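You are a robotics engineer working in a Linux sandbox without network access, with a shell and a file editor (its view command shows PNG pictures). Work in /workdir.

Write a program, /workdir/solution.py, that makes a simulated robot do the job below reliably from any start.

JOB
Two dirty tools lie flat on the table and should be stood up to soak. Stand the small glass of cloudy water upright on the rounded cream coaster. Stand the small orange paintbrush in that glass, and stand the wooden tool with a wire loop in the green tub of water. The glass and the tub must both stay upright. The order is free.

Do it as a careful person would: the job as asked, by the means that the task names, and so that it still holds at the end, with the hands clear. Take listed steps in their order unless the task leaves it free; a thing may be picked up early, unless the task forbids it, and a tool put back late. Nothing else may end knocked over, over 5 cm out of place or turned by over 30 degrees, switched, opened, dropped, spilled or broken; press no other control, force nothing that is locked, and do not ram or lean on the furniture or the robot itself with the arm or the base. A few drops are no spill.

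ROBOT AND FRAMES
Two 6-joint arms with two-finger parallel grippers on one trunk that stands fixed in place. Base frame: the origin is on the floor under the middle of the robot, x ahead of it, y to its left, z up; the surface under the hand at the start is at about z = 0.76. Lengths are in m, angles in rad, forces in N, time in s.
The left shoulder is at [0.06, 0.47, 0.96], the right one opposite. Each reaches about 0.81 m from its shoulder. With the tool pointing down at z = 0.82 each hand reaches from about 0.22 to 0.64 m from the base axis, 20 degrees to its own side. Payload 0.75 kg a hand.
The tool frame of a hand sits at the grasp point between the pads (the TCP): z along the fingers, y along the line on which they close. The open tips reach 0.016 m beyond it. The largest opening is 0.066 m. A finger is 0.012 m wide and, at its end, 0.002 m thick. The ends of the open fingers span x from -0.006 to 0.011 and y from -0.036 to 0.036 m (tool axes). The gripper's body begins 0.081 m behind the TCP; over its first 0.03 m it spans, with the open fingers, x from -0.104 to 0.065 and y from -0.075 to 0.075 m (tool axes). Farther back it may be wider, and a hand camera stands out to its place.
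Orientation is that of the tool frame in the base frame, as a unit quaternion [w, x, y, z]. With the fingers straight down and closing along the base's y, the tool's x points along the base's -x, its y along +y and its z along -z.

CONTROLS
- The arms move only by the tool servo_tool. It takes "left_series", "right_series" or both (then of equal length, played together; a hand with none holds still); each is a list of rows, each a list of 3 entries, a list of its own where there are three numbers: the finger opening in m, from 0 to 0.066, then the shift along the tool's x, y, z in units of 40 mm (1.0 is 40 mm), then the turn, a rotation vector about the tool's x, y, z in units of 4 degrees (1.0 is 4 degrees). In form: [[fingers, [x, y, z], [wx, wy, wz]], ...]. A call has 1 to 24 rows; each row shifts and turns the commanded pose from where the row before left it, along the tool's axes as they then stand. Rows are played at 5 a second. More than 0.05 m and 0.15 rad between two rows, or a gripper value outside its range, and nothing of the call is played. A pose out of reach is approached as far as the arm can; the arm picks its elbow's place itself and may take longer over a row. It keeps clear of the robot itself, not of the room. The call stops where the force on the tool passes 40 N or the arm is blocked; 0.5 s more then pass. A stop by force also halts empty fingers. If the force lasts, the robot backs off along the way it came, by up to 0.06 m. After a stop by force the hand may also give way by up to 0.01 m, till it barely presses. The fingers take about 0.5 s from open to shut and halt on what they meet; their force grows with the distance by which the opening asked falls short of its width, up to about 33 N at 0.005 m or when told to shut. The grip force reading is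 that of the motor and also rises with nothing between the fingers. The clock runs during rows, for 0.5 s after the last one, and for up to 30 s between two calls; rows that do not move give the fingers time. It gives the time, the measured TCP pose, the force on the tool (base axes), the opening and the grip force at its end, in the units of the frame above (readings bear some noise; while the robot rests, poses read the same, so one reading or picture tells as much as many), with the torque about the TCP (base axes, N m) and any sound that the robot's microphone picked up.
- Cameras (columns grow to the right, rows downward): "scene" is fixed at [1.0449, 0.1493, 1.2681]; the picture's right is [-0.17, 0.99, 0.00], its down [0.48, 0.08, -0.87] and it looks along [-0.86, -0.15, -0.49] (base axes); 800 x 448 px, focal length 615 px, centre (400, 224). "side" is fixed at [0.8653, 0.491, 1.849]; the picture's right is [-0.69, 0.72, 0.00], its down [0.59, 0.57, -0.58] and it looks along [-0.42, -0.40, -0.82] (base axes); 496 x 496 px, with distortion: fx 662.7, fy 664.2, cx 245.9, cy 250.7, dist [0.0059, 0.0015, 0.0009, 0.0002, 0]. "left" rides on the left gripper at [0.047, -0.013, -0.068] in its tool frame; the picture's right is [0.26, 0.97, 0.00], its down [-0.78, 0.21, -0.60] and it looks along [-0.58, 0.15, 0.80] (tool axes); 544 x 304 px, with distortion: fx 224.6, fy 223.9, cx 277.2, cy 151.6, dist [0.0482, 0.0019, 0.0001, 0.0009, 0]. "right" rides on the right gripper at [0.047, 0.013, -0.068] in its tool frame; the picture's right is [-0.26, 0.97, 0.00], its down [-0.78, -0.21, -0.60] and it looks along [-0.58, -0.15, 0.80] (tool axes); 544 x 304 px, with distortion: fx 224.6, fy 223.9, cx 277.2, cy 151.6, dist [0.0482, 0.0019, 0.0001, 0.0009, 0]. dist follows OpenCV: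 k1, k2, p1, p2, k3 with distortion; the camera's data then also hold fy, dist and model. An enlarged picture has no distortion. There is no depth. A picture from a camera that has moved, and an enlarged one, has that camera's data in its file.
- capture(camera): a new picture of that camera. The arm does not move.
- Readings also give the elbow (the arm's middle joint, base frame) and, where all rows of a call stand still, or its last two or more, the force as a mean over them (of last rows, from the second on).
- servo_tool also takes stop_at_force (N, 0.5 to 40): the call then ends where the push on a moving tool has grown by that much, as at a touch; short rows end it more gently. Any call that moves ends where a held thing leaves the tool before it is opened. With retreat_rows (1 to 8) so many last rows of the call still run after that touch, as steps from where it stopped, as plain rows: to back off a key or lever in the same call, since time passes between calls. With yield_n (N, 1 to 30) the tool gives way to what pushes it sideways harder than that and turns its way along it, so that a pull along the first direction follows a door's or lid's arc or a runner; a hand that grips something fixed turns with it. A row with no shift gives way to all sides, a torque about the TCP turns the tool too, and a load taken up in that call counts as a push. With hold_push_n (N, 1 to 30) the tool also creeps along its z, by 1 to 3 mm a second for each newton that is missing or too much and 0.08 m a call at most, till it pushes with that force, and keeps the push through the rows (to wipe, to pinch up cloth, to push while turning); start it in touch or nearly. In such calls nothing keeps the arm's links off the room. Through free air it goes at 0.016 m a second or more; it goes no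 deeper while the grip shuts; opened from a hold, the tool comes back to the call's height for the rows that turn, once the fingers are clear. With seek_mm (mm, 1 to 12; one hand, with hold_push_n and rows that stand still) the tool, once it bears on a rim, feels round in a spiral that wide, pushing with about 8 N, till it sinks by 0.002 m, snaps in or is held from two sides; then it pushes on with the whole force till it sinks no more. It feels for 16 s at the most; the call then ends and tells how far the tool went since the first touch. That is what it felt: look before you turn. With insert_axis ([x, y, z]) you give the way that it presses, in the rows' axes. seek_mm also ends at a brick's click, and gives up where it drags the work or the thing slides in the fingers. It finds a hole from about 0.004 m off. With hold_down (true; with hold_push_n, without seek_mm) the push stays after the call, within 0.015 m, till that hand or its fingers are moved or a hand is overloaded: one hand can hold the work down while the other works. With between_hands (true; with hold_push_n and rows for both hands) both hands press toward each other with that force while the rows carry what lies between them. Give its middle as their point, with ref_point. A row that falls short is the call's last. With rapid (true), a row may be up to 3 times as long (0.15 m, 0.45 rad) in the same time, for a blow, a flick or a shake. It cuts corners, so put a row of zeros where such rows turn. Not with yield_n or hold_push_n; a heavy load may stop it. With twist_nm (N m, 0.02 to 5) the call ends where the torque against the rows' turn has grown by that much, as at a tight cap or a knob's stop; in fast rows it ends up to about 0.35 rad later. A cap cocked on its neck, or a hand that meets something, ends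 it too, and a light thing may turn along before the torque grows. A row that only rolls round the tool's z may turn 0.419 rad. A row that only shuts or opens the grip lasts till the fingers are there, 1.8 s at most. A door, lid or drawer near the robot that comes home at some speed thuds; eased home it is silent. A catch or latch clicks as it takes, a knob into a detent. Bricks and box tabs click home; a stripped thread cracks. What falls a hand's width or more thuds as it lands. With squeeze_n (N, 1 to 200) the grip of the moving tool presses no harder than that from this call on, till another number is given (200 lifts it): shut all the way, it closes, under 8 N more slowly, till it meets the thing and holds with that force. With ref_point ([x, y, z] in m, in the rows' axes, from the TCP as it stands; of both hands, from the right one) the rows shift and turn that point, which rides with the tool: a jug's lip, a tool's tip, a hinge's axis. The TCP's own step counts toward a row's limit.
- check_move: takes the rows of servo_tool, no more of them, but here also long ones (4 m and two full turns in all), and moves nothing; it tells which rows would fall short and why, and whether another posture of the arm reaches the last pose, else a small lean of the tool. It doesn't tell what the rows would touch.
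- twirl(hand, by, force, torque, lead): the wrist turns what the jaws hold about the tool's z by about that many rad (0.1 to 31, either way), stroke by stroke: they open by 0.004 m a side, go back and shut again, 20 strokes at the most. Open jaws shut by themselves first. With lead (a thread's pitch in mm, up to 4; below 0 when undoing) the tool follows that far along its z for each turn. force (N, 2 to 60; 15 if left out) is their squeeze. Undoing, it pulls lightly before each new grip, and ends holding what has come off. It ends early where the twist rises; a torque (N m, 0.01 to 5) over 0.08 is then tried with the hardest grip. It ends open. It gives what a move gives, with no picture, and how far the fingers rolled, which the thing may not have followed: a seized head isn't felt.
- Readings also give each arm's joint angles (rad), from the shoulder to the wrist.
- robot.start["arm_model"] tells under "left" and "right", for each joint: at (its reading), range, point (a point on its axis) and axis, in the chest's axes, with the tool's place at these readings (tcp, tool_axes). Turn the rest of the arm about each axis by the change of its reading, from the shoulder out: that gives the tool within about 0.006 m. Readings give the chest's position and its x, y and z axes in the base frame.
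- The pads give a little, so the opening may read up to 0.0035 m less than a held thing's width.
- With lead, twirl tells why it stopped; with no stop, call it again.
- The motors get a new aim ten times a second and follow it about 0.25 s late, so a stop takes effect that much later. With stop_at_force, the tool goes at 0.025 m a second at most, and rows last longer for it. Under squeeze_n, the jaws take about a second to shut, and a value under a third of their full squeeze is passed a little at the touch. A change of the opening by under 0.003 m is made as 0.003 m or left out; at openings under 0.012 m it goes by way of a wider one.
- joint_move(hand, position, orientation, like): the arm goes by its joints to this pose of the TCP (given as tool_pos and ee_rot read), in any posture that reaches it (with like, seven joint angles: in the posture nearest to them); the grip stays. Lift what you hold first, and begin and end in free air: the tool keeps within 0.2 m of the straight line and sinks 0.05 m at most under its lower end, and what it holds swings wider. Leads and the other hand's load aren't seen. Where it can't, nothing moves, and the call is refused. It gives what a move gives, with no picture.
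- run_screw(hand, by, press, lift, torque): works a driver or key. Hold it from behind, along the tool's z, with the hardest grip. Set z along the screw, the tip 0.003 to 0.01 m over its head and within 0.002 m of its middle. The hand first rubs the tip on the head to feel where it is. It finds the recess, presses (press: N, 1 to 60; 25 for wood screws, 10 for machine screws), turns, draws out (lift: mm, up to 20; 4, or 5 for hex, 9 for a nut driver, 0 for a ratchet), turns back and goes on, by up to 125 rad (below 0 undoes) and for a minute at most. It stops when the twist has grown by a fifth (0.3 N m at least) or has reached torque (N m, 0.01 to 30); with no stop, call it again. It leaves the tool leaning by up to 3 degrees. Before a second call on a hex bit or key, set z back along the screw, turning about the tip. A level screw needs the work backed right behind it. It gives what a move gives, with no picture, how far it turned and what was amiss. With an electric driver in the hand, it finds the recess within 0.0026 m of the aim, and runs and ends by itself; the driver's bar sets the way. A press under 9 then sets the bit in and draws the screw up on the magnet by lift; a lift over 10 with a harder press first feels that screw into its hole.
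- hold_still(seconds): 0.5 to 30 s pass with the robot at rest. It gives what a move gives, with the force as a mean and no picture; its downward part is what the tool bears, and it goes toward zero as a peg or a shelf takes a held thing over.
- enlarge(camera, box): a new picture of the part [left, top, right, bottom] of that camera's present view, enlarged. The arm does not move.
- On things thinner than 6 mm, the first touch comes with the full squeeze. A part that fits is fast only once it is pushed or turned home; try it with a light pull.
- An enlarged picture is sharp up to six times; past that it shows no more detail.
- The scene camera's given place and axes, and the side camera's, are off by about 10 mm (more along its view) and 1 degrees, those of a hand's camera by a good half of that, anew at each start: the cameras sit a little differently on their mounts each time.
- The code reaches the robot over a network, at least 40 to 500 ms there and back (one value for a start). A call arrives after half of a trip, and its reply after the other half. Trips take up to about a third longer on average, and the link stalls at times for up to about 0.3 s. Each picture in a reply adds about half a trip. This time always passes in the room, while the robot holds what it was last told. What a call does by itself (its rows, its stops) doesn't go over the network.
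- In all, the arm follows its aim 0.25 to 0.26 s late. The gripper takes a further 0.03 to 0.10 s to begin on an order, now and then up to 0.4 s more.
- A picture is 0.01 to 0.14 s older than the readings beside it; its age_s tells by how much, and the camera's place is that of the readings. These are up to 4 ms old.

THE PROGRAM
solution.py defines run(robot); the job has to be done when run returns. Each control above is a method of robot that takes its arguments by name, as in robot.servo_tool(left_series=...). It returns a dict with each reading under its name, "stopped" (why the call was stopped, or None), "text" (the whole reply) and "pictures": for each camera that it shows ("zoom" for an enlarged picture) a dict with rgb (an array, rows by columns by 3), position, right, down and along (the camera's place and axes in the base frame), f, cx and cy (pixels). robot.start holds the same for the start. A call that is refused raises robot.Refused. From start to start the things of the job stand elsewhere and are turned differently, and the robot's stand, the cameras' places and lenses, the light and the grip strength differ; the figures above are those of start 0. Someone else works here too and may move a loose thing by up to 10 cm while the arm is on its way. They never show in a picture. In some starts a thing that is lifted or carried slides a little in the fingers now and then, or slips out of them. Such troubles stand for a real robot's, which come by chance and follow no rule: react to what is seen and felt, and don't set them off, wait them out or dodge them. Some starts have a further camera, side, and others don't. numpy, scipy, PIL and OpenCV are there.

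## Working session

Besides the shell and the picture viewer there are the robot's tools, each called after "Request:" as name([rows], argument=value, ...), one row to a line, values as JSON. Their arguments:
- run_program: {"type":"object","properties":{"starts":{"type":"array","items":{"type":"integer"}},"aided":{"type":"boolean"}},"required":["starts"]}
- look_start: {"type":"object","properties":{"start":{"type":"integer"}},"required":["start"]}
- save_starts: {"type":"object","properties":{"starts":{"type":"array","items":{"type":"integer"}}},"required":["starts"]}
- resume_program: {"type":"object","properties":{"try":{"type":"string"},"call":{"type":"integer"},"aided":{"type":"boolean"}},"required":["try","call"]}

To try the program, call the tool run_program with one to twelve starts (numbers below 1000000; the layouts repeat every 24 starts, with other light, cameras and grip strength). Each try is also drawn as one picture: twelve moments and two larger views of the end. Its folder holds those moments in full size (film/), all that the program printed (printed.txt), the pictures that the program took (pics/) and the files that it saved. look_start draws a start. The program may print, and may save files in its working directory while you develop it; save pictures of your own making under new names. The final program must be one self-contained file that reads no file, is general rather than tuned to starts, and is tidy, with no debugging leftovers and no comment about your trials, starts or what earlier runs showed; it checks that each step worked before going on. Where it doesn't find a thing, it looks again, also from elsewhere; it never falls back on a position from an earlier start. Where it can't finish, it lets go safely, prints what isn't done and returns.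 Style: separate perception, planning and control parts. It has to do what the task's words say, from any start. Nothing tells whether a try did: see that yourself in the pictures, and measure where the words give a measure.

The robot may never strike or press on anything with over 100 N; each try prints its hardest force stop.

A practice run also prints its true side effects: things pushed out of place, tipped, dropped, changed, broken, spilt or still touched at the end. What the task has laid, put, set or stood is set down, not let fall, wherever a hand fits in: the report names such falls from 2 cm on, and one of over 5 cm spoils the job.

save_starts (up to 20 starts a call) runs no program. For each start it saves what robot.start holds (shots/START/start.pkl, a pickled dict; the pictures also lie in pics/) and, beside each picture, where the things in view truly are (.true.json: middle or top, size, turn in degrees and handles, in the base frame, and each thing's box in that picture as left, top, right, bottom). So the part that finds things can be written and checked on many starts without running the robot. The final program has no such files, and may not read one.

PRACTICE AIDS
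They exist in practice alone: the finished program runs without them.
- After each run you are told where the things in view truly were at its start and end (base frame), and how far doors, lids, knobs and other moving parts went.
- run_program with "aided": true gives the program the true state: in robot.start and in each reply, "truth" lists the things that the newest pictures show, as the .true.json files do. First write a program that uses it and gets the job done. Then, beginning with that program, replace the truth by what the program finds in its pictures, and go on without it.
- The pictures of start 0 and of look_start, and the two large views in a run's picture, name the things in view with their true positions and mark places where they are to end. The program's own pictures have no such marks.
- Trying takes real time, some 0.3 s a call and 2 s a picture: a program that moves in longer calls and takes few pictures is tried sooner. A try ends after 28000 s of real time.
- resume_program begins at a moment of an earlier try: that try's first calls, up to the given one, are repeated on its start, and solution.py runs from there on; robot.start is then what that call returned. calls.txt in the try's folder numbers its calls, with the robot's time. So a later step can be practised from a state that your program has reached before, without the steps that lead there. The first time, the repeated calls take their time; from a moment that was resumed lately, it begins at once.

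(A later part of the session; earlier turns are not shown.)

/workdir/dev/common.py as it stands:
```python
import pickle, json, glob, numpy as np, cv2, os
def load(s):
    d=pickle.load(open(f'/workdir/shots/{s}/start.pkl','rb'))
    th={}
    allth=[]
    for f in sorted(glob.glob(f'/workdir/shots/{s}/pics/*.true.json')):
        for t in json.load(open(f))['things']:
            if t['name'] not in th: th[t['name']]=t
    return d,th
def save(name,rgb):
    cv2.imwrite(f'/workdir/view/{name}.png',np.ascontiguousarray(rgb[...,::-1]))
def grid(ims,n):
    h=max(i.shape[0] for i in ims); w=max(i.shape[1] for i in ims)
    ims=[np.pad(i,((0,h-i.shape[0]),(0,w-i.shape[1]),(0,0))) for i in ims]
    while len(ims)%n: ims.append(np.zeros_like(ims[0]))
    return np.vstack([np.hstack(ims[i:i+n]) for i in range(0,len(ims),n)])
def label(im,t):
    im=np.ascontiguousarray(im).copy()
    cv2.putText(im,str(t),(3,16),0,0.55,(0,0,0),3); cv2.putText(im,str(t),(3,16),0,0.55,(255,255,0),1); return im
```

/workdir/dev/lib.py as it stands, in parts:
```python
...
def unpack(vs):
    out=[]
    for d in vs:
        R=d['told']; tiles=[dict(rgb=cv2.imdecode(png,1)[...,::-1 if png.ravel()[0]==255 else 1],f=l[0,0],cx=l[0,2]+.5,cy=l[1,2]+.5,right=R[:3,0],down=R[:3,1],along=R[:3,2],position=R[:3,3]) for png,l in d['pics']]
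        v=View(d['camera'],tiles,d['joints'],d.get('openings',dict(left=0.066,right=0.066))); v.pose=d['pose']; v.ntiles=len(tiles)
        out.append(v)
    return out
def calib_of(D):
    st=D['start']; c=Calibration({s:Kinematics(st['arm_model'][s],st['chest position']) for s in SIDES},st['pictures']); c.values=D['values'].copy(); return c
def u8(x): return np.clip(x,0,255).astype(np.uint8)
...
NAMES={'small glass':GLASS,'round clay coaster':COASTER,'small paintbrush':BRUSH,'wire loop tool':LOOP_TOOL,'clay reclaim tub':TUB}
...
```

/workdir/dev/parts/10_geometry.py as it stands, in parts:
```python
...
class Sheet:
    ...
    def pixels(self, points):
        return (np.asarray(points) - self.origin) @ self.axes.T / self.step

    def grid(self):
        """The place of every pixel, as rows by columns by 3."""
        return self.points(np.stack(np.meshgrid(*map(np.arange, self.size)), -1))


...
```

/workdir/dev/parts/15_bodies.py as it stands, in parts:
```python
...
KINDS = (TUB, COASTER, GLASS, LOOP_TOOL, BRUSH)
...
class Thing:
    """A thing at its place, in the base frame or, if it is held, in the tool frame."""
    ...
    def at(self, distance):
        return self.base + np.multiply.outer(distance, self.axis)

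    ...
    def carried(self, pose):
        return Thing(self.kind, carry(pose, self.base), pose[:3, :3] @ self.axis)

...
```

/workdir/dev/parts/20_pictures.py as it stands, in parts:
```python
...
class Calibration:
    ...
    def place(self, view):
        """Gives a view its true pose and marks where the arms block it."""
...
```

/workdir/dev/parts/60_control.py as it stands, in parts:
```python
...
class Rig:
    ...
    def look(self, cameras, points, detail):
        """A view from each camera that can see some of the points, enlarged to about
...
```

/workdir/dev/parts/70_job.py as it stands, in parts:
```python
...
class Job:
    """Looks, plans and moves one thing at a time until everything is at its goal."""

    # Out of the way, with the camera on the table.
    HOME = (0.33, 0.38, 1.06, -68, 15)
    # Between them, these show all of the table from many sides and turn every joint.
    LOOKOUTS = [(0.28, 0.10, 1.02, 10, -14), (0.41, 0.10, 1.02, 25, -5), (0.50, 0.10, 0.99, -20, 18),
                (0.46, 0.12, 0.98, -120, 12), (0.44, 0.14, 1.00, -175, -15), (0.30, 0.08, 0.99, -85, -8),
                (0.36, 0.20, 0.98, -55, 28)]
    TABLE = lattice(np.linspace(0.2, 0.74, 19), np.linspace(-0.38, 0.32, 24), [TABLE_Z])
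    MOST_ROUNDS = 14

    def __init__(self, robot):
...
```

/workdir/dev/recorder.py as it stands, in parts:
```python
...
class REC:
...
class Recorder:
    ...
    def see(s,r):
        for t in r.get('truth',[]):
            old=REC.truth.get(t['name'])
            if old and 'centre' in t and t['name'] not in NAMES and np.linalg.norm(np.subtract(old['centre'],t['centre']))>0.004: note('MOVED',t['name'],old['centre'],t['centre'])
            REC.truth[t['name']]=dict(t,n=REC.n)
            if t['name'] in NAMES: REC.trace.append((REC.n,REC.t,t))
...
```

```bash
cd /workdir/runs/008_start3; cat notes.txt printed.txt; ls -la
```

```text
[1 4s] MOVED used paper towel [0.294, 0.447, 0.765] [0.285, 0.471, 0.77]
[2 5s] MOVED used paper towel [0.285, 0.471, 0.77] [0.294, 0.447, 0.765]
[2 5s] MOVED used paper towel [0.294, 0.447, 0.765] [0.285, 0.471, 0.77]
[3 9s] MOVED used paper towel [0.285, 0.471, 0.77] [0.294, 0.447, 0.765]
[3 9s] MOVED used paper towel [0.294, 0.447, 0.765] [0.285, 0.471, 0.77]
[4 10s] MOVED used paper towel [0.285, 0.471, 0.77] [0.294, 0.447, 0.765]
[4 10s] MOVED used paper towel [0.294, 0.447, 0.765] [0.285, 0.471, 0.77]
[5 10s] MOVED used paper towel [0.285, 0.471, 0.77] [0.294, 0.447, 0.765]
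[5 10s] MOVED used paper towel [0.294, 0.447, 0.765] [0.285, 0.471, 0.77]
[6 10s] MOVED used paper towel [0.285, 0.471, 0.77] [0.294, 0.447, 0.765]
[6 10s] MOVED used paper towel [0.294, 0.447, 0.765] [0.285, 0.471, 0.77]
[7 10s] MOVED used paper towel [0.285, 0.471, 0.77] [0.294, 0.447, 0.765]
[7 10s] MOVED used paper towel [0.294, 0.447, 0.765] [0.285, 0.471, 0.77]
[8 10s] MOVED used paper towel [0.285, 0.471, 0.77] [0.294, 0.447, 0.765]
[8 10s] MOVED used paper towel [0.294, 0.447, 0.765] [0.285, 0.471, 0.77]
[9 10s] MOVED used paper towel [0.285, 0.471, 0.77] [0.294, 0.447, 0.765]
[9 10s] MOVED used paper towel [0.294, 0.447, 0.765] [0.285, 0.471, 0.77]
[10 10s] MOVED used paper towel [0.285, 0.471, 0.77] [0.294, 0.447, 0.765]
[10 10s] MOVED used paper towel [0.294, 0.447, 0.765] [0.285, 0.471, 0.77]
[11 10s] MOVED used paper towel [0.285, 0.471, 0.77] [0.294, 0.447, 0.765]
[11 10s] MOVED used paper towel [0.294, 0.447, 0.765] [0.285, 0.471, 0.77]
[12 10s] MOVED used paper towel [0.285, 0.471, 0.77] [0.294, 0.447, 0.765]
[12 10s] MOVED used paper towel [0.294, 0.447, 0.765] [0.285, 0.471, 0.77]
[13 16s] MOVED used paper towel [0.285, 0.471, 0.77] [0.294, 0.447, 0.765]
[48 47s] MOVED used paper towel [0.294, 0.447, 0.765] [0.285, 0.471, 0.77]
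[49 47s] MOVED used paper towel [0.285, 0.471, 0.77] [0.294, 0.447, 0.765]
[49 47s] MOVED used paper towel [0.294, 0.447, 0.765] [0.285, 0.471, 0.77]
[50 47s] MOVED used paper towel [0.285, 0.471, 0.77] [0.294, 0.447, 0.765]
[50 47s] MOVED used paper towel [0.294, 0.447, 0.765] [0.285, 0.471, 0.77]
[51 47s] MOVED used paper towel [0.285, 0.471, 0.77] [0.294, 0.447, 0.765]
[51 47s] MOVED used paper towel [0.294, 0.447, 0.765] [0.285, 0.471, 0.77]
[52 47s] MOVED used paper towel [0.285, 0.471, 0.77] [0.294, 0.447, 0.765]
[52 47s] MOVED used paper towel [0.294, 0.447, 0.765] [0.285, 0.471, 0.77]
[53 47s] MOVED used paper towel [0.285, 0.471, 0.77] [0.294, 0.447, 0.765]
[53 47s] MOVED used paper towel [0.294, 0.447, 0.765] [0.285, 0.471, 0.77]
[54 51s] MOVED used paper towel [0.285, 0.471, 0.77] [0.294, 0.447, 0.765]
[54 51s] MOVED used paper towel [0.294, 0.447, 0.765] [0.285, 0.471, 0.77]
[55 52s] MOVED used paper towel [0.285, 0.471, 0.77] [0.294, 0.447, 0.765]
[55 52s] MOVED used paper towel [0.294, 0.447, 0.765] [0.285, 0.471, 0.77]
[56 56s] MOVED used paper towel [0.285, 0.471, 0.77] [0.294, 0.447, 0.765]
[56 56s] MOVED used paper towel [0.294, 0.447, 0.765] [0.285, 0.471, 0.77]
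[57 57s] MOVED used paper towel [0.285, 0.471, 0.77] [0.294, 0.447, 0.765]
[57 57s] MOVED used paper towel [0.294, 0.447, 0.765] [0.285, 0.471, 0.77]
[58 57s] MOVED used paper towel [0.285, 0.471, 0.77] [0.294, 0.447, 0.765]
[58 57s] MOVED used paper towel [0.294, 0.447, 0.765] [0.285, 0.471, 0.77]
[59 57s] MOVED used paper towel [0.285, 0.471, 0.77] [0.294, 0.447, 0.765]
[59 57s] MOVED used paper towel [0.294, 0.447, 0.765] [0.285, 0.471, 0.77]
[60 57s] MOVED used paper towel [0.285, 0.471, 0.77] [0.294, 0.447, 0.765]
[60 57s] MOVED used paper towel [0.294, 0.447, 0.765] [0.285, 0.471, 0.77]
[61 57s] MOVED used paper towel [0.285, 0.471, 0.77] [0.294, 0.447, 0.765]
[61 57s] MOVED used paper towel [0.294, 0.447, 0.765] [0.285, 0.471, 0.77]
[62 60s] MOVED used paper towel [0.285, 0.471, 0.77] [0.294, 0.447, 0.765]
[62 60s] MOVED used paper towel [0.294, 0.447, 0.765] [0.285, 0.471, 0.77]
[63 61s] MOVED used paper towel [0.285, 0.471, 0.77] [0.294, 0.447, 0.765]
[63 61s] MOVED used paper towel [0.294, 0.447, 0.765] [0.285, 0.471, 0.77]
[64 61s] MOVED used paper towel [0.285, 0.471, 0.77] [0.294, 0.447, 0.765]
[64 61s] MOVED used paper towel [0.294, 0.447, 0.765] [0.285, 0.471, 0.77]
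[65 61s] MOVED used paper towel [0.285, 0.471, 0.77] [0.294, 0.447, 0.765]
[65 61s] MOVED used paper towel [0.294, 0.447, 0.765] [0.285, 0.471, 0.77]
[66 61s] MOVED used paper towel [0.285, 0.471, 0.77] [0.294, 0.447, 0.765]
[66 61s] MOVED used paper towel [0.294, 0.447, 0.765] [0.285, 0.471, 0.77]
[67 61s] MOVED used paper towel [0.285, 0.471, 0.77] [0.294, 0.447, 0.765]
[67 61s] MOVED used paper towel [0.294, 0.447, 0.765] [0.285, 0.471, 0.77]
[68 64s] MOVED used paper towel [0.285, 0.471, 0.77] [0.294, 0.447, 0.765]
[68 64s] MOVED used paper towel [0.294, 0.447, 0.765] [0.285, 0.471, 0.77]
[69 65s] MOVED used paper towel [0.285, 0.471, 0.77] [0.294, 0.447, 0.765]
[69 65s] MOVED used paper towel [0.294, 0.447, 0.765] [0.285, 0.471, 0.77]
[70 65s] MOVED used paper towel [0.285, 0.471, 0.77] [0.294, 0.447, 0.765]
[70 65s] MOVED used paper towel [0.294, 0.447, 0.765] [0.285, 0.471, 0.77]
[71 65s] MOVED used paper towel [0.285, 0.471, 0.77] [0.294, 0.447, 0.765]
[71 65s] MOVED used paper towel [0.294, 0.447, 0.765] [0.285, 0.471, 0.77]
[72 68s] MOVED used paper towel [0.285, 0.471, 0.77] [0.294, 0.447, 0.765]
[72 68s] MOVED used paper towel [0.294, 0.447, 0.765] [0.285, 0.471, 0.77]
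[73 72s] MOVED used paper towel [0.285, 0.471, 0.77] [0.294, 0.447, 0.765]
[73 72s] MOVED used paper towel [0.294, 0.447, 0.765] [0.285, 0.471, 0.77]
[74 73s] MOVED used paper towel [0.285, 0.471, 0.77] [0.294, 0.447, 0.765]
[74 73s] MOVED used paper towel [0.294, 0.447, 0.765] [0.285, 0.471, 0.77]
[75 73s] MOVED used paper towel [0.285, 0.471, 0.77] [0.294, 0.447, 0.765]
[75 73s] MOVED used paper towel [0.294, 0.447, 0.765] [0.285, 0.471, 0.77]
[76 73s] MOVED used paper towel [0.285, 0.471, 0.77] [0.294, 0.447, 0.765]
[76 73s] MOVED used paper towel [0.294, 0.447, 0.765] [0.285, 0.471, 0.77]
[77 73s] MOVED used paper towel [0.285, 0.471, 0.77] [0.294, 0.447, 0.765]
[77 73s] MOVED used paper towel [0.294, 0.447, 0.765] [0.285, 0.471, 0.77]
[78 73s] MOVED used paper towel [0.285, 0.471, 0.77] [0.294, 0.447, 0.765]
[78 73s] MOVED used paper towel [0.294, 0.447, 0.765] [0.285, 0.471, 0.77]
[79 77s] MOVED used paper towel [0.285, 0.471, 0.77] [0.294, 0.447, 0.765]
[79 77s] MOVED used paper towel [0.294, 0.447, 0.765] [0.285, 0.471, 0.77]
[80 78s] MOVED used paper towel [0.285, 0.471, 0.77] [0.294, 0.447, 0.765]
[80 78s] MOVED used paper towel [0.294, 0.447, 0.765] [0.285, 0.471, 0.77]
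[81 78s] MOVED used paper towel [0.285, 0.471, 0.77] [0.294, 0.447, 0.765]
[81 78s] MOVED used paper towel [0.294, 0.447, 0.765] [0.285, 0.471, 0.77]
[82 78s] MOVED used paper towel [0.285, 0.471, 0.77] [0.294, 0.447, 0.765]
[82 78s] MOVED used paper towel [0.294, 0.447, 0.765] [0.285, 0.471, 0.77]
[83 78s] MOVED used paper towel [0.285, 0.471, 0.77] [0.294, 0.447, 0.765]
[83 78s] MOVED used paper towel [0.294, 0.447, 0.765] [0.285, 0.471, 0.77]
[84 78s] MOVED used paper towel [0.285, 0.471, 0.77] [0.294, 0.447, 0.765]
[84 78s] MOVED used paper towel [0.294, 0.447, 0.765] [0.285, 0.471, 0.77]
[85 83s] MOVED used paper towel [0.285, 0.471, 0.77] [0.294, 0.447, 0.765]
[85 83s] MOVED used paper towel [0.294, 0.447, 0.765] [0.285, 0.471, 0.77]
[86 84s] MOVED used paper towel [0.285, 0.471, 0.77] [0.294, 0.447, 0.765]
[86 84s] MOVED used paper towel [0.294, 0.447, 0.765] [0.285, 0.471, 0.77]
[87 84s] MOVED used paper towel [0.285, 0.471, 0.77] [0.294, 0.447, 0.765]
[87 84s] MOVED used paper towel [0.294, 0.447, 0.765] [0.285, 0.471, 0.77]
[88 84s] MOVED used paper towel [0.285, 0.471, 0.77] [0.294, 0.447, 0.765]
[88 84s] MOVED used paper towel [0.294, 0.447, 0.765] [0.285, 0.471, 0.77]
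[89 84s] MOVED used paper towel [0.285, 0.471, 0.77] [0.294, 0.447, 0.765]
[89 84s] MOVED used paper towel [0.294, 0.447, 0.765] [0.285, 0.471, 0.77]
[90 84s] MOVED used paper towel [0.285, 0.471, 0.77] [0.294, 0.447, 0.765]
[90 84s] MOVED used paper towel [0.294, 0.447, 0.765] [0.285, 0.471, 0.77]
[91 87s] MOVED used paper towel [0.285, 0.471, 0.77] [0.294, 0.447, 0.765]
[91 87s] MOVED used paper towel [0.294, 0.447, 0.765] [0.285, 0.471, 0.77]
[92 88s] MOVED used paper towel [0.285, 0.471, 0.77] [0.294, 0.447, 0.765]
[92 88s] MOVED used paper towel [0.294, 0.447, 0.765] [0.285, 0.471, 0.77]
[93 88s] MOVED used paper towel [0.285, 0.471, 0.77] [0.294, 0.447, 0.765]
[93 88s] MOVED used paper towel [0.294, 0.447, 0.765] [0.285, 0.471, 0.77]
[94 88s] MOVED used paper towel [0.285, 0.471, 0.77] [0.294, 0.447, 0.765]
[94 88s] MOVED used paper towel [0.294, 0.447, 0.765] [0.285, 0.471, 0.77]
[95 88s] MOVED used paper towel [0.285, 0.471, 0.77] [0.294, 0.447, 0.765]
[95 88s] MOVED used paper towel [0.294, 0.447, 0.765] [0.285, 0.471, 0.77]
[96 88s] MOVED used paper towel [0.285, 0.471, 0.77] [0.294, 0.447, 0.765]
[96 88s] MOVED used paper towel [0.294, 0.447, 0.765] [0.285, 0.471, 0.77]
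[97 91s] MOVED used paper towel [0.285, 0.471, 0.77] [0.294, 0.447, 0.765]
[97 91s] MOVED used paper towel [0.294, 0.447, 0.765] [0.285, 0.471, 0.77]
[98 92s] MOVED used paper towel [0.285, 0.471, 0.77] [0.294, 0.447, 0.765]
[98 92s] MOVED used paper towel [0.294, 0.447, 0.765] [0.285, 0.471, 0.77]
[99 104s] MOVED used paper towel [0.285, 0.471, 0.77] [0.294, 0.447, 0.765]
[99 104s] MOVED used paper towel [0.294, 0.447, 0.765] [0.285, 0.471, 0.77]
[100 104s] MOVED used paper towel [0.285, 0.471, 0.77] [0.294, 0.447, 0.765]
[100 104s] MOVED used paper towel [0.294, 0.447, 0.765] [0.285, 0.471, 0.77]
[101 104s] MOVED used paper towel [0.285, 0.471, 0.77] [0.294, 0.447, 0.765]
[101 104s] MOVED used paper towel [0.294, 0.447, 0.765] [0.285, 0.471, 0.77]
[102 104s] MOVED used paper towel [0.285, 0.471, 0.77] [0.294, 0.447, 0.765]
[102 104s] MOVED used paper towel [0.294, 0.447, 0.765] [0.285, 0.471, 0.77]
[103 104s] MOVED used paper towel [0.285, 0.471, 0.77] [0.294, 0.447, 0.765]
[103 104s] MOVED used paper towel [0.294, 0.447, 0.765] [0.285, 0.471, 0.77]
[104 104s] MOVED used paper towel [0.285, 0.471, 0.77] [0.294, 0.447, 0.765]
[104 104s] MOVED used paper towel [0.294, 0.447, 0.765] [0.285, 0.471, 0.77]
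[105 108s] MOVED used paper towel [0.285, 0.471, 0.77] [0.294, 0.447, 0.765]
[105 108s] MOVED used paper towel [0.294, 0.447, 0.765] [0.285, 0.471, 0.77]
[106 110s] MOVED used paper towel [0.285, 0.471, 0.77] [0.294, 0.447, 0.765]
[106 110s] MOVED used paper towel [0.294, 0.447, 0.765] [0.285, 0.471, 0.77]
[107 110s] MOVED used paper towel [0.285, 0.471, 0.77] [0.294, 0.447, 0.765]
[107 110s] MOVED used paper towel [0.294, 0.447, 0.765] [0.285, 0.471, 0.77]
[108 110s] MOVED used paper towel [0.285, 0.471, 0.77] [0.294, 0.447, 0.765]
[108 110s] MOVED used paper towel [0.294, 0.447, 0.765] [0.285, 0.471, 0.77]
[109 110s] MOVED used paper towel [0.285, 0.471, 0.77] [0.294, 0.447, 0.765]
[109 110s] MOVED used paper towel [0.294, 0.447, 0.765] [0.285, 0.471, 0.77]
[109 110s] gripped glass r err [2.2 0.6 0.4] az,tilt [60. 25.] w 42.5 true-pred in tool [ 1.1  4.4 -0. ] yaw,tilt -53.0 0 [0.76, 0.81]
[110 112s] MOVED used paper towel [0.285, 0.471, 0.77] [0.294, 0.447, 0.765]
[110 112s] MOVED used paper towel [0.294, 0.447, 0.765] [0.285, 0.471, 0.77]
[111 112s] MOVED used paper towel [0.285, 0.471, 0.77] [0.294, 0.447, 0.765]
[111 112s] MOVED used paper towel [0.294, 0.447, 0.765] [0.285, 0.471, 0.77]
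[112 112s] MOVED used paper towel [0.285, 0.471, 0.77] [0.294, 0.447, 0.765]
[112 112s] MOVED used paper towel [0.294, 0.447, 0.765] [0.285, 0.471, 0.77]
[113 112s] MOVED used paper towel [0.285, 0.471, 0.77] [0.294, 0.447, 0.765]
[113 112s] MOVED used paper towel [0.294, 0.447, 0.765] [0.285, 0.471, 0.77]
[113 112s] raised glass r err [ -1.2  -1.2 -10.3] az,tilt [60. 25.] w 42.5 true-pred in tool [1.4 4.7 0.2] yaw,tilt -53.0 1 [0.777, 0.828]
[114 116s] MOVED used paper towel [0.285, 0.471, 0.77] [0.294, 0.447, 0.765]
[114 116s] MOVED used paper towel [0.294, 0.447, 0.765] [0.285, 0.471, 0.77]
[115 120s] MOVED used paper towel [0.285, 0.471, 0.77] [0.294, 0.447, 0.765]
[115 120s] MOVED used paper towel [0.294, 0.447, 0.765] [0.285, 0.471, 0.77]
[116 121s] MOVED used paper towel [0.285, 0.471, 0.77] [0.294, 0.447, 0.765]
[116 121s] MOVED used paper towel [0.294, 0.447, 0.765] [0.285, 0.471, 0.77]
[117 121s] MOVED used paper towel [0.285, 0.471, 0.77] [0.294, 0.447, 0.765]
[117 121s] MOVED used paper towel [0.294, 0.447, 0.765] [0.285, 0.471, 0.77]
[118 121s] MOVED used paper towel [0.285, 0.471, 0.77] [0.294, 0.447, 0.765]
[118 121s] MOVED used paper towel [0.294, 0.447, 0.765] [0.285, 0.471, 0.77]
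[119 121s] MOVED used paper towel [0.285, 0.471, 0.77] [0.294, 0.447, 0.765]
[119 121s] MOVED used paper towel [0.294, 0.447, 0.765] [0.285, 0.471, 0.77]
[120 121s] MOVED used paper towel [0.285, 0.471, 0.77] [0.294, 0.447, 0.765]
[120 121s] MOVED used paper towel [0.294, 0.447, 0.765] [0.285, 0.471, 0.77]
[120 121s] in hand: true-pred [1.5 3.3 0.3]
[121 122s] MOVED used paper towel [0.285, 0.471, 0.77] [0.294, 0.447, 0.765]
[121 122s] MOVED used paper towel [0.294, 0.447, 0.765] [0.285, 0.471, 0.77]
[122 124s] MOVED used paper towel [0.285, 0.471, 0.77] [0.294, 0.447, 0.765]
[122 124s] MOVED used paper towel [0.294, 0.447, 0.765] [0.285, 0.471, 0.77]
[123 125s] MOVED used paper towel [0.285, 0.471, 0.77] [0.294, 0.447, 0.765]
[123 125s] MOVED used paper towel [0.294, 0.447, 0.765] [0.285, 0.471, 0.77]
[124 126s] MOVED used paper towel [0.285, 0.471, 0.77] [0.294, 0.447, 0.765]
[124 126s] MOVED used paper towel [0.294, 0.447, 0.765] [0.285, 0.471, 0.77]
[125 127s] MOVED used paper towel [0.285, 0.471, 0.77] [0.294, 0.447, 0.765]
[125 127s] MOVED used paper towel [0.294, 0.447, 0.765] [0.285, 0.471, 0.77]
[126 127s] MOVED used paper towel [0.285, 0.471, 0.77] [0.294, 0.447, 0.765]
[126 127s] MOVED used paper towel [0.294, 0.447, 0.765] [0.285, 0.471, 0.77]
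[127 127s] MOVED used paper towel [0.285, 0.471, 0.77] [0.294, 0.447, 0.765]
[127 127s] MOVED used paper towel [0.294, 0.447, 0.765] [0.285, 0.471, 0.77]
[128 127s] MOVED used paper towel [0.285, 0.471, 0.77] [0.294, 0.447, 0.765]
[128 127s] MOVED used paper towel [0.294, 0.447, 0.765] [0.285, 0.471, 0.77]
[128 127s] lowered glass r err [0.5 2.2 1. ] az,tilt [60. 25.] w 42.5 true-pred in tool [1.9 4.2 0.3] yaw,tilt -53.0 0 [0.768, 0.818]
[129 130s] MOVED used paper towel [0.285, 0.471, 0.77] [0.294, 0.447, 0.765]
[129 130s] MOVED used paper towel [0.294, 0.447, 0.765] [0.285, 0.471, 0.77]
[130 130s] MOVED used paper towel [0.285, 0.471, 0.77] [0.294, 0.447, 0.765]
[130 130s] MOVED used paper towel [0.294, 0.447, 0.765] [0.285, 0.471, 0.77]
[131 130s] MOVED used paper towel [0.285, 0.471, 0.77] [0.294, 0.447, 0.765]
[131 130s] MOVED used paper towel [0.294, 0.447, 0.765] [0.285, 0.471, 0.77]
[132 130s] MOVED used paper towel [0.285, 0.471, 0.77] [0.294, 0.447, 0.765]
[132 130s] MOVED used paper towel [0.294, 0.447, 0.765] [0.285, 0.471, 0.77]
< truncated lines 198-210 >
...wel [0.294, 0.447, 0.765] [0.285, 0.471, 0.77]
[139 142s] MOVED used paper towel [0.285, 0.471, 0.77] [0.294, 0.447, 0.765]
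[139 142s] MOVED used paper towel [0.294, 0.447, 0.765] [0.285, 0.471, 0.77]
[140 142s] MOVED used paper towel [0.285, 0.471, 0.77] [0.294, 0.447, 0.765]
[140 142s] MOVED used paper towel [0.294, 0.447, 0.765] [0.285, 0.471, 0.77]
[141 142s] MOVED used paper towel [0.285, 0.471, 0.77] [0.294, 0.447, 0.765]
[141 142s] MOVED used paper towel [0.294, 0.447, 0.765] [0.285, 0.471, 0.77]
[142 147s] MOVED used paper towel [0.285, 0.471, 0.77] [0.294, 0.447, 0.765]
[142 147s] MOVED used paper towel [0.294, 0.447, 0.765] [0.285, 0.471, 0.77]
[154 159s] gripped wire  l err [ 0.6 -1.2 -3.2] az,tilt [-149.    0.] w 9.4 true-pred in tool [-0.6  7.3 -3.2] yaw,tilt 19.0 0 [0.76, 0.772]
[158 162s] raised wire  l err [ -0.7   1.2 -10.7] az,tilt [-149.    0.] w 9.4 true-pred in tool [-0.1  7.5 -3.7] yaw,tilt 19.0 1 [0.793, 0.805]
[159 168s] MOVED used paper towel [0.285, 0.471, 0.77] [0.294, 0.447, 0.765]
[161 176s] MOVED lid [0.622, 0.259, 0.88] [0.892, 0.217, 0.868]
[162 177s] MOVED lid [0.892, 0.217, 0.868] [0.622, 0.259, 0.88]
[162 177s] MOVED lid [0.622, 0.259, 0.88] [0.892, 0.217, 0.868]
[163 177s] MOVED lid [0.892, 0.217, 0.868] [0.622, 0.259, 0.88]
[163 177s] MOVED lid [0.622, 0.259, 0.88] [0.892, 0.217, 0.868]
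[164 177s] MOVED lid [0.892, 0.217, 0.868] [0.622, 0.259, 0.88]
[164 177s] MOVED lid [0.622, 0.259, 0.88] [0.892, 0.217, 0.868]
[165 177s] MOVED lid [0.892, 0.217, 0.868] [0.622, 0.259, 0.88]
[165 177s] MOVED lid [0.622, 0.259, 0.88] [0.892, 0.217, 0.868]
[166 177s] MOVED lid [0.892, 0.217, 0.868] [0.622, 0.259, 0.88]
[166 177s] MOVED lid [0.622, 0.259, 0.88] [0.892, 0.217, 0.868]
[167 177s] MOVED lid [0.892, 0.217, 0.868] [0.622, 0.259, 0.88]
[167 177s] MOVED lid [0.622, 0.259, 0.88] [0.892, 0.217, 0.868]
[167 177s] in hand: true-pred [ 4.  12.2 -4.1]
[168 178s] MOVED lid [0.892, 0.217, 0.868] [0.622, 0.259, 0.88]
[168 178s] MOVED lid [0.622, 0.259, 0.88] [0.892, 0.217, 0.868]
[169 179s] MOVED lid [0.892, 0.217, 0.868] [0.622, 0.259, 0.88]
[169 179s] MOVED lid [0.622, 0.259, 0.88] [0.892, 0.217, 0.868]
[170 183s] MOVED lid [0.892, 0.217, 0.868] [0.622, 0.259, 0.88]
[170 183s] MOVED lid [0.622, 0.259, 0.88] [0.892, 0.217, 0.868]
[171 184s] MOVED lid [0.892, 0.217, 0.868] [0.622, 0.259, 0.88]
[171 184s] MOVED lid [0.622, 0.259, 0.88] [0.892, 0.217, 0.868]
[172 185s] MOVED lid [0.892, 0.217, 0.868] [0.622, 0.259, 0.88]
[172 185s] MOVED lid [0.622, 0.259, 0.88] [0.892, 0.217, 0.868]
[173 185s] MOVED lid [0.892, 0.217, 0.868] [0.622, 0.259, 0.88]
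[173 185s] MOVED lid [0.622, 0.259, 0.88] [0.892, 0.217, 0.868]
[174 185s] MOVED lid [0.892, 0.217, 0.868] [0.622, 0.259, 0.88]
[174 185s] MOVED lid [0.622, 0.259, 0.88] [0.892, 0.217, 0.868]
[175 185s] MOVED lid [0.892, 0.217, 0.868] [0.622, 0.259, 0.88]
[175 185s] MOVED lid [0.622, 0.259, 0.88] [0.892, 0.217, 0.868]
[175 185s] lowered wire  l err [ 0.5 -0.9 -1. ] az,tilt [-0. 55.] w 9.4 true-pred in tool [-0.4 11.2 -4.4] yaw,tilt 158.0 55 [0.766, 0.89]
[176 188s] MOVED lid [0.892, 0.217, 0.868] [0.622, 0.259, 0.88]
[176 188s] MOVED lid [0.622, 0.259, 0.88] [0.892, 0.217, 0.868]
[177 188s] MOVED lid [0.892, 0.217, 0.868] [0.622, 0.259, 0.88]
[177 188s] MOVED lid [0.622, 0.259, 0.88] [0.892, 0.217, 0.868]
[178 188s] MOVED lid [0.892, 0.217, 0.868] [0.622, 0.259, 0.88]
[178 188s] MOVED lid [0.622, 0.259, 0.88] [0.892, 0.217, 0.868]
[179 188s] MOVED lid [0.892, 0.217, 0.868] [0.622, 0.259, 0.88]
[179 188s] MOVED lid [0.622, 0.259, 0.88] [0.892, 0.217, 0.868]
[179 188s] opened wire  l err [ 2.4  0.9 -0. ] az,tilt [-0. 55.] w 35.8 true-pred in tool [18.5  2.3 -5.8] yaw,tilt 176.0 44 [0.76, 0.867]
[180 191s] MOVED lid [0.892, 0.217, 0.868] [0.622, 0.259, 0.88]
[181 196s] MOVED used paper towel [0.294, 0.447, 0.765] [0.285, 0.471, 0.77]
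[182 197s] MOVED used paper towel [0.285, 0.471, 0.77] [0.294, 0.447, 0.765]
[182 197s] MOVED used paper towel [0.294, 0.447, 0.765] [0.285, 0.471, 0.77]
[183 198s] MOVED used paper towel [0.285, 0.471, 0.77] [0.294, 0.447, 0.765]
[183 198s] MOVED used paper towel [0.294, 0.447, 0.765] [0.285, 0.471, 0.77]
[184 198s] MOVED used paper towel [0.285, 0.471, 0.77] [0.294, 0.447, 0.765]
[184 198s] MOVED used paper towel [0.294, 0.447, 0.765] [0.285, 0.471, 0.77]
[185 198s] MOVED used paper towel [0.285, 0.471, 0.77] [0.294, 0.447, 0.765]
[185 198s] MOVED used paper towel [0.294, 0.447, 0.765] [0.285, 0.471, 0.77]
[186 198s] MOVED used paper towel [0.285, 0.471, 0.77] [0.294, 0.447, 0.765]
[186 198s] MOVED used paper towel [0.294, 0.447, 0.765] [0.285, 0.471, 0.77]
[187 198s] MOVED used paper towel [0.285, 0.471, 0.77] [0.294, 0.447, 0.765]
[187 198s] MOVED used paper towel [0.294, 0.447, 0.765] [0.285, 0.471, 0.77]
[188 198s] MOVED used paper towel [0.285, 0.471, 0.77] [0.294, 0.447, 0.765]
[188 198s] MOVED used paper towel [0.294, 0.447, 0.765] [0.285, 0.471, 0.77]
[189 198s] MOVED used paper towel [0.285, 0.471, 0.77] [0.294, 0.447, 0.765]
[189 198s] MOVED used paper towel [0.294, 0.447, 0.765] [0.285, 0.471, 0.77]
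[189 198s] find wire loop tool shift [-15.3   2.5 -11.9]
[190 202s] MOVED used paper towel [0.285, 0.471, 0.77] [0.294, 0.447, 0.765]
[190 202s] MOVED used paper towel [0.294, 0.447, 0.765] [0.285, 0.471, 0.77]
[191 206s] MOVED used paper towel [0.285, 0.471, 0.77] [0.294, 0.447, 0.765]
[191 206s] MOVED used paper towel [0.294, 0.447, 0.765] [0.285, 0.471, 0.77]
[192 206s] MOVED used paper towel [0.285, 0.471, 0.77] [0.294, 0.447, 0.765]
[192 206s] MOVED used paper towel [0.294, 0.447, 0.765] [0.285, 0.471, 0.77]
[193 206s] MOVED used paper towel [0.285, 0.471, 0.77] [0.294, 0.447, 0.765]
[193 206s] MOVED used paper towel [0.294, 0.447, 0.765] [0.285, 0.471, 0.77]
[194 206s] MOVED used paper towel [0.285, 0.471, 0.77] [0.294, 0.447, 0.765]
[194 206s] MOVED used paper towel [0.294, 0.447, 0.765] [0.285, 0.471, 0.77]
[195 206s] MOVED used paper towel [0.285, 0.471, 0.77] [0.294, 0.447, 0.765]
[195 206s] MOVED used paper towel [0.294, 0.447, 0.765] [0.285, 0.471, 0.77]
[196 206s] MOVED used paper towel [0.285, 0.471, 0.77] [0.294, 0.447, 0.765]
[196 206s] MOVED used paper towel [0.294, 0.447, 0.765] [0.285, 0.471, 0.77]
[197 209s] MOVED used paper towel [0.285, 0.471, 0.77] [0.294, 0.447, 0.765]
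[197 209s] MOVED used paper towel [0.294, 0.447, 0.765] [0.285, 0.471, 0.77]
[198 210s] MOVED used paper towel [0.285, 0.471, 0.77] [0.294, 0.447, 0.765]
[198 210s] MOVED used paper towel [0.294, 0.447, 0.765] [0.285, 0.471, 0.77]
[199 212s] MOVED used paper towel [0.285, 0.471, 0.77] [0.294, 0.447, 0.765]
[199 212s] MOVED used paper towel [0.294, 0.447, 0.765] [0.285, 0.471, 0.77]
[200 214s] MOVED used paper towel [0.285, 0.471, 0.77] [0.294, 0.447, 0.765]
[200 214s] MOVED used paper towel [0.294, 0.447, 0.765] [0.285, 0.471, 0.77]
[201 214s] MOVED used paper towel [0.285, 0.471, 0.77] [0.294, 0.447, 0.765]
[201 214s] MOVED used paper towel [0.294, 0.447, 0.765] [0.285, 0.471, 0.77]
[202 214s] MOVED used paper towel [0.285, 0.471, 0.77] [0.294, 0.447, 0.765]
[202 214s] MOVED used paper towel [0.294, 0.447, 0.765] [0.285, 0.471, 0.77]
[203 214s] MOVED used paper towel [0.285, 0.471, 0.77] [0.294, 0.447, 0.765]
[203 214s] MOVED used paper towel [0.294, 0.447, 0.765] [0.285, 0.471, 0.77]
[203 214s] gripped paint r err [-0.8  0.1  0.3] az,tilt [90.  8.] w 4.1 true-pred in tool [-1.  3.  0.] yaw,tilt 90.0 0 [0.76, 0.765]
[204 217s] MOVED used paper towel [0.285, 0.471, 0.77] [0.294, 0.447, 0.765]
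[204 217s] MOVED used paper towel [0.294, 0.447, 0.765] [0.285, 0.471, 0.77]
[205 217s] MOVED used paper towel [0.285, 0.471, 0.77] [0.294, 0.447, 0.765]
[205 217s] MOVED used paper towel [0.294, 0.447, 0.765] [0.285, 0.471, 0.77]
[206 217s] MOVED used paper towel [0.285, 0.471, 0.77] [0.294, 0.447, 0.765]
[206 217s] MOVED used paper towel [0.294, 0.447, 0.765] [0.285, 0.471, 0.77]
[207 217s] MOVED used paper towel [0.285, 0.471, 0.77] [0.294, 0.447, 0.765]
[207 217s] MOVED used paper towel [0.294, 0.447, 0.765] [0.285, 0.471, 0.77]
[207 217s] raised paint r err [-0.  -2.4 -8. ] az,tilt [90.  8.] w 4.1 true-pred in tool [-1.7  3.9 -0.5] yaw,tilt 90.0 0 [0.792, 0.797]
[208 222s] MOVED used paper towel [0.285, 0.471, 0.77] [0.294, 0.447, 0.765]
[208 222s] MOVED used paper towel [0.294, 0.447, 0.765] [0.285, 0.471, 0.77]
[209 226s] MOVED used paper towel [0.285, 0.471, 0.77] [0.294, 0.447, 0.765]
[209 226s] MOVED used paper towel [0.294, 0.447, 0.765] [0.285, 0.471, 0.77]
[210 230s] MOVED used paper towel [0.285, 0.471, 0.77] [0.294, 0.447, 0.765]
[210 230s] MOVED used paper towel [0.294, 0.447, 0.765] [0.285, 0.471, 0.77]
[211 231s] MOVED used paper towel [0.285, 0.471, 0.77] [0.294, 0.447, 0.765]
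[211 231s] MOVED used paper towel [0.294, 0.447, 0.765] [0.285, 0.471, 0.77]
[212 231s] MOVED used paper towel [0.285, 0.471, 0.77] [0.294, 0.447, 0.765]
[212 231s] MOVED used paper towel [0.294, 0.447, 0.765] [0.285, 0.471, 0.77]
[213 231s] MOVED used paper towel [0.285, 0.471, 0.77] [0.294, 0.447, 0.765]
[213 231s] MOVED used paper towel [0.294, 0.447, 0.765] [0.285, 0.471, 0.77]
[214 231s] MOVED used paper towel [0.285, 0.471, 0.77] [0.294, 0.447, 0.765]
[214 231s] MOVED used paper towel [0.294, 0.447, 0.765] [0.285, 0.471, 0.77]
[215 231s] MOVED used paper towel [0.285, 0.471, 0.77] [0.294, 0.447, 0.765]
[215 231s] MOVED used paper towel [0.294, 0.447, 0.765] [0.285, 0.471, 0.77]
[215 231s] in hand: true-pred [ 1.6 -3.   3.3]
[216 233s] MOVED used paper towel [0.285, 0.471, 0.77] [0.294, 0.447, 0.765]
[216 233s] MOVED used paper towel [0.294, 0.447, 0.765] [0.285, 0.471, 0.77]
[217 234s] MOVED used paper towel [0.285, 0.471, 0.77] [0.294, 0.447, 0.765]
[217 234s] MOVED used paper towel [0.294, 0.447, 0.765] [0.285, 0.471, 0.77]
[218 237s] MOVED used paper towel [0.285, 0.471, 0.77] [0.294, 0.447, 0.765]
[218 237s] MOVED used paper towel [0.294, 0.447, 0.765] [0.285, 0.471, 0.77]
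[219 238s] MOVED used paper towel [0.285, 0.471, 0.77] [0.294, 0.447, 0.765]
[219 238s] MOVED used paper towel [0.294, 0.447, 0.765] [0.285, 0.471, 0.77]
[220 238s] MOVED used paper towel [0.285, 0.471, 0.77] [0.294, 0.447, 0.765]
[220 238s] MOVED used paper towel [0.294, 0.447, 0.765] [0.285, 0.471, 0.77]
[221 238s] MOVED used paper towel [0.285, 0.471, 0.77] [0.294, 0.447, 0.765]
[221 238s] MOVED used paper towel [0.294, 0.447, 0.765] [0.285, 0.471, 0.77]
[222 238s] MOVED used paper towel [0.285, 0.471, 0.77] [0.294, 0.447, 0.765]
[222 238s] MOVED used paper towel [0.294, 0.447, 0.765] [0.285, 0.471, 0.77]
[222 238s] lowered paint r err [0.8 0.4 0.1] az,tilt [-75. -59.] w 3.8 true-pred in tool [ 1.7 -2.   2.9] yaw,tilt -73.0 69 [0.775, 0.858]
[223 241s] MOVED used paper towel [0.285, 0.471, 0.77] [0.294, 0.447, 0.765]
[223 241s] MOVED used paper towel [0.294, 0.447, 0.765] [0.285, 0.471, 0.77]
[224 241s] MOVED used paper towel [0.285, 0.471, 0.77] [0.294, 0.447, 0.765]
[224 241s] MOVED used paper towel [0.294, 0.447, 0.765] [0.285, 0.471, 0.77]
[225 241s] MOVED used paper towel [0.285, 0.471, 0.77] [0.294, 0.447, 0.765]
[225 241s] MOVED used paper towel [0.294, 0.447, 0.765] [0.285, 0.471, 0.77]
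[226 241s] MOVED used paper towel [0.285, 0.471, 0.77] [0.294, 0.447, 0.765]
[226 241s] MOVED used paper towel [0.294, 0.447, 0.765] [0.285, 0.471, 0.77]
[226 241s] opened paint r err [0.2 0.7 0.1] az,tilt [-75. -59.] w 29.5 true-pred in tool [-6.5 -1.   1.1] yaw,tilt -75.0 56 [0.773, 0.847]
[227 244s] MOVED used paper towel [0.285, 0.471, 0.77] [0.294, 0.447, 0.765]
[227 244s] MOVED used paper towel [0.294, 0.447, 0.765] [0.285, 0.471, 0.77]
[228 248s] MOVED used paper towel [0.285, 0.471, 0.77] [0.294, 0.447, 0.765]
[228 248s] MOVED used paper towel [0.294, 0.447, 0.765] [0.285, 0.471, 0.77]
[229 253s] MOVED used paper towel [0.285, 0.471, 0.77] [0.294, 0.447, 0.765]
[229 253s] MOVED used paper towel [0.294, 0.447, 0.765] [0.285, 0.471, 0.77]
[230 254s] MOVED used paper towel [0.285, 0.471, 0.77] [0.294, 0.447, 0.765]
[230 254s] MOVED used paper towel [0.294, 0.447, 0.765] [0.285, 0.471, 0.77]
[231 255s] MOVED used paper towel [0.285, 0.471, 0.77] [0.294, 0.447, 0.765]
[231 255s] MOVED used paper towel [0.294, 0.447, 0.765] [0.285, 0.471, 0.77]
[232 255s] MOVED used paper towel [0.285, 0.471, 0.77] [0.294, 0.447, 0.765]
[232 255s] MOVED used paper towel [0.294, 0.447, 0.765] [0.285, 0.471, 0.77]
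[233 255s] MOVED used paper towel [0.285, 0.471, 0.77] [0.294, 0.447, 0.765]
[233 255s] MOVED used paper towel [0.294, 0.447, 0.765] [0.285, 0.471, 0.77]
[234 255s] MOVED used paper towel [0.285, 0.471, 0.77] [0.294, 0.447, 0.765]
[234 255s] MOVED used paper towel [0.294, 0.447, 0.765] [0.285, 0.471, 0.77]
[235 255s] MOVED used paper towel [0.285, 0.471, 0.77] [0.294, 0.447, 0.765]
[235 255s] MOVED used paper towel [0.294, 0.447, 0.765] [0.285, 0.471, 0.77]
[235 255s] find paintbrush shift [-0.2 -2.6 -6.1]
[236 255s] MOVED used paper towel [0.285, 0.471, 0.77] [0.294, 0.447, 0.765]
[236 255s] MOVED used paper towel [0.294, 0.447, 0.765] [0.285, 0.471, 0.77]
[237 255s] MOVED used paper towel [0.285, 0.471, 0.77] [0.294, 0.447, 0.765]
[237 255s] MOVED used paper towel [0.294, 0.447, 0.765] [0.285, 0.471, 0.77]
[238 255s] MOVED used paper towel [0.285, 0.471, 0.77] [0.294, 0.447, 0.765]
[238 255s] MOVED used paper towel [0.294, 0.447, 0.765] [0.285, 0.471, 0.77]
[239 255s] MOVED used paper towel [0.285, 0.471, 0.77] [0.294, 0.447, 0.765]
[239 255s] MOVED used paper towel [0.294, 0.447, 0.765] [0.285, 0.471, 0.77]
[240 255s] MOVED used paper towel [0.285, 0.471, 0.77] [0.294, 0.447, 0.765]
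[240 255s] MOVED used paper towel [0.294, 0.447, 0.765] [0.285, 0.471, 0.77]
[241 255s] MOVED used paper towel [0.285, 0.471, 0.77] [0.294, 0.447, 0.765]
[241 255s] MOVED used paper towel [0.294, 0.447, 0.765] [0.285, 0.471, 0.77]
[242 255s] MOVED used paper towel [0.285, 0.471, 0.77] [0.294, 0.447, 0.765]
[242 255s] MOVED used paper towel [0.294, 0.447, 0.765] [0.285, 0.471, 0.77]
[243 255s] MOVED used paper towel [0.285, 0.471, 0.77] [0.294, 0.447, 0.765]
[243 255s] MOVED used paper towel [0.294, 0.447, 0.765] [0.285, 0.471, 0.77]
[244 255s] MOVED used paper towel [0.285, 0.471, 0.77] [0.294, 0.447, 0.765]
[244 255s] MOVED used paper towel [0.294, 0.447, 0.765] [0.285, 0.471, 0.77]
[244 255s] end ({'scene': 1, 'side': 1, 'left': 7, 'right': 7}, np.float64(0.0006260466305112639))
total 25808
drwxr-xr-x  4 agent agent     4096 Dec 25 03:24 .
drwxr-xr-x 10 agent agent     4096 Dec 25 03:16 ..
-rw-r--r--  1 agent agent     4969 Jan  1  1970 calls.txt
-rw-r--r--  1 agent agent 24762309 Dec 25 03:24 data.pkl
drwxr-xr-x  2 agent agent     4096 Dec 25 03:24 film
-rw-r--r--  1 agent agent  1534616 Jan  1  1970 film.png
-rw-r--r--  1 agent agent    30412 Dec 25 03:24 notes.txt
drwxr-xr-x  2 agent agent    12288 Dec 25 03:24 pics
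-rw-r--r--  1 agent agent        0 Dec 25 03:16 printed.txt
-rw-r--r--  1 agent agent    59867 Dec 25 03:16 solution.py
```

View /workdir/runs/008_start3/film.png

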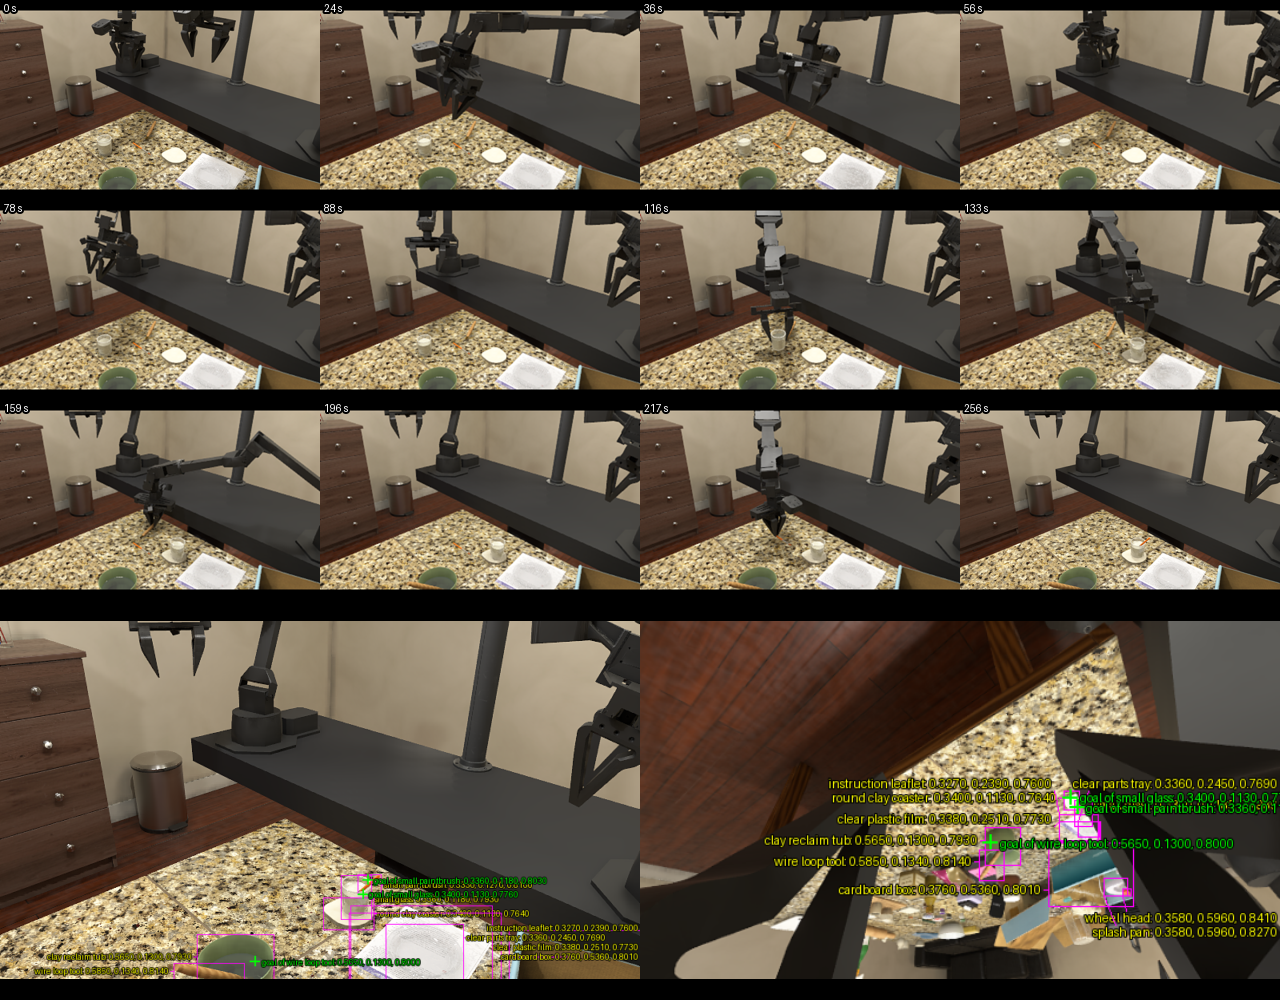

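```bash
cd /workdir/dev; python3 - <<'P'
s=open('recorder.py').read()
s=s.replace("""        for t in r.get('truth',[]):
            old=REC.truth.get(t['name'])
            if old and 'centre' in t and t['name'] not in NAMES and np""","""        for t in r.get('truth',[]):
            old=REC.truth.get(t['name'])
            if old and t['name'] in('vitamin bottle','clear parts tray','instruction leaflet','cardboard box') and np""")
open('recorder.py','w').write(s)
s=open('parts/70_job.py').read()
s=s.replace("HOME = (0.33, 0.38, 1.06, -68, 15)","HOME = (0.33, 0.38, 1.06, -72, 33)")
open('parts/70_job.py','w').write(s)
open('lib.py','a').write('''
KN={k.name:k for k in KINDS}
def untup(t): return None if t is None else Thing(KN[t[0]],t[1],t[2])
def loadrun(r):
    p=glob.glob(f'/workdir/runs/{r:03d}_*/data.pkl' if isinstance(r,int) else f'/workdir/runs/{r}/data.pkl')[0]; D=pickle.load(open(p,'rb')); D['calib']=calib_of(D); D['name']=p.split('/')[-2]; return D
def views_of(D,look):
    vs=unpack(look['views'])
    for v in vs: D['calib'].place(v)
    return vs
def bright(im,g=0.7): return u8(255*(np.clip(im,0,255)/255)**g)
''')
P
cat > a6.py <<'P'
from lib import *
D=loadrun(8); print([(l['what'],l.get('kind','')[:5],l['n']) for l in D['looks']])
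ims=[]
for l in D['looks']:
    if l['n'] in(158,175,207) and 'hold' in l:
        th=untup(l['hold']).carried(l['tool'])
        for v in views_of(D,l):
            im=bright(v.image); k=min(500/im.shape[1],300/im.shape[0]); im=cv2.resize(im,None,fx=k,fy=k,interpolation=cv2.INTER_AREA)
            for p in v.pixels(th.at(np.linspace(0,th.kind.length,9)))*k: cv2.circle(im,tuple(int(round(x)) for x in p),2,(255,0,255),-1)
            ims.append(label(im,f"{l['what']} {v.camera}"))
save('t',grid(ims,3))
P
python3 a6.py
```

```text
[('find', 'tub', 98), ('find', 'coast', 98), ('find', 'glass', 98), ('find', 'wire ', 98), ('find', 'paint', 98), ('find', 'glass', 104), ('gripped', '', 109), ('raised', '', 113), ('hand', '', 120), ('find', 'coast', 120), ('lowered', '', 128), ('opened', '', 132), ('find', 'coast', 141), ('find', 'glass', 141), ('find', 'wire ', 148), ('gripped', '', 154), ('raised', '', 158), ('hand', '', 167), ('find', 'tub', 167), ('lowered', '', 175), ('opened', '', 179), ('find', 'tub', 189), ('find', 'wire ', 189), ('find', 'paint', 196), ('gripped', '', 203), ('raised', '', 207), ('hand', '', 215), ('find', 'glass', 215), ('lowered', '', 222), ('opened', '', 226), ('find', 'glass', 235), ('find', 'paint', 235), ('find', 'tub', 244), ('find', 'coast', 244), ('find', 'glass', 244), ('find', 'wire ', 244), ('find', 'paint', 244)]
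```

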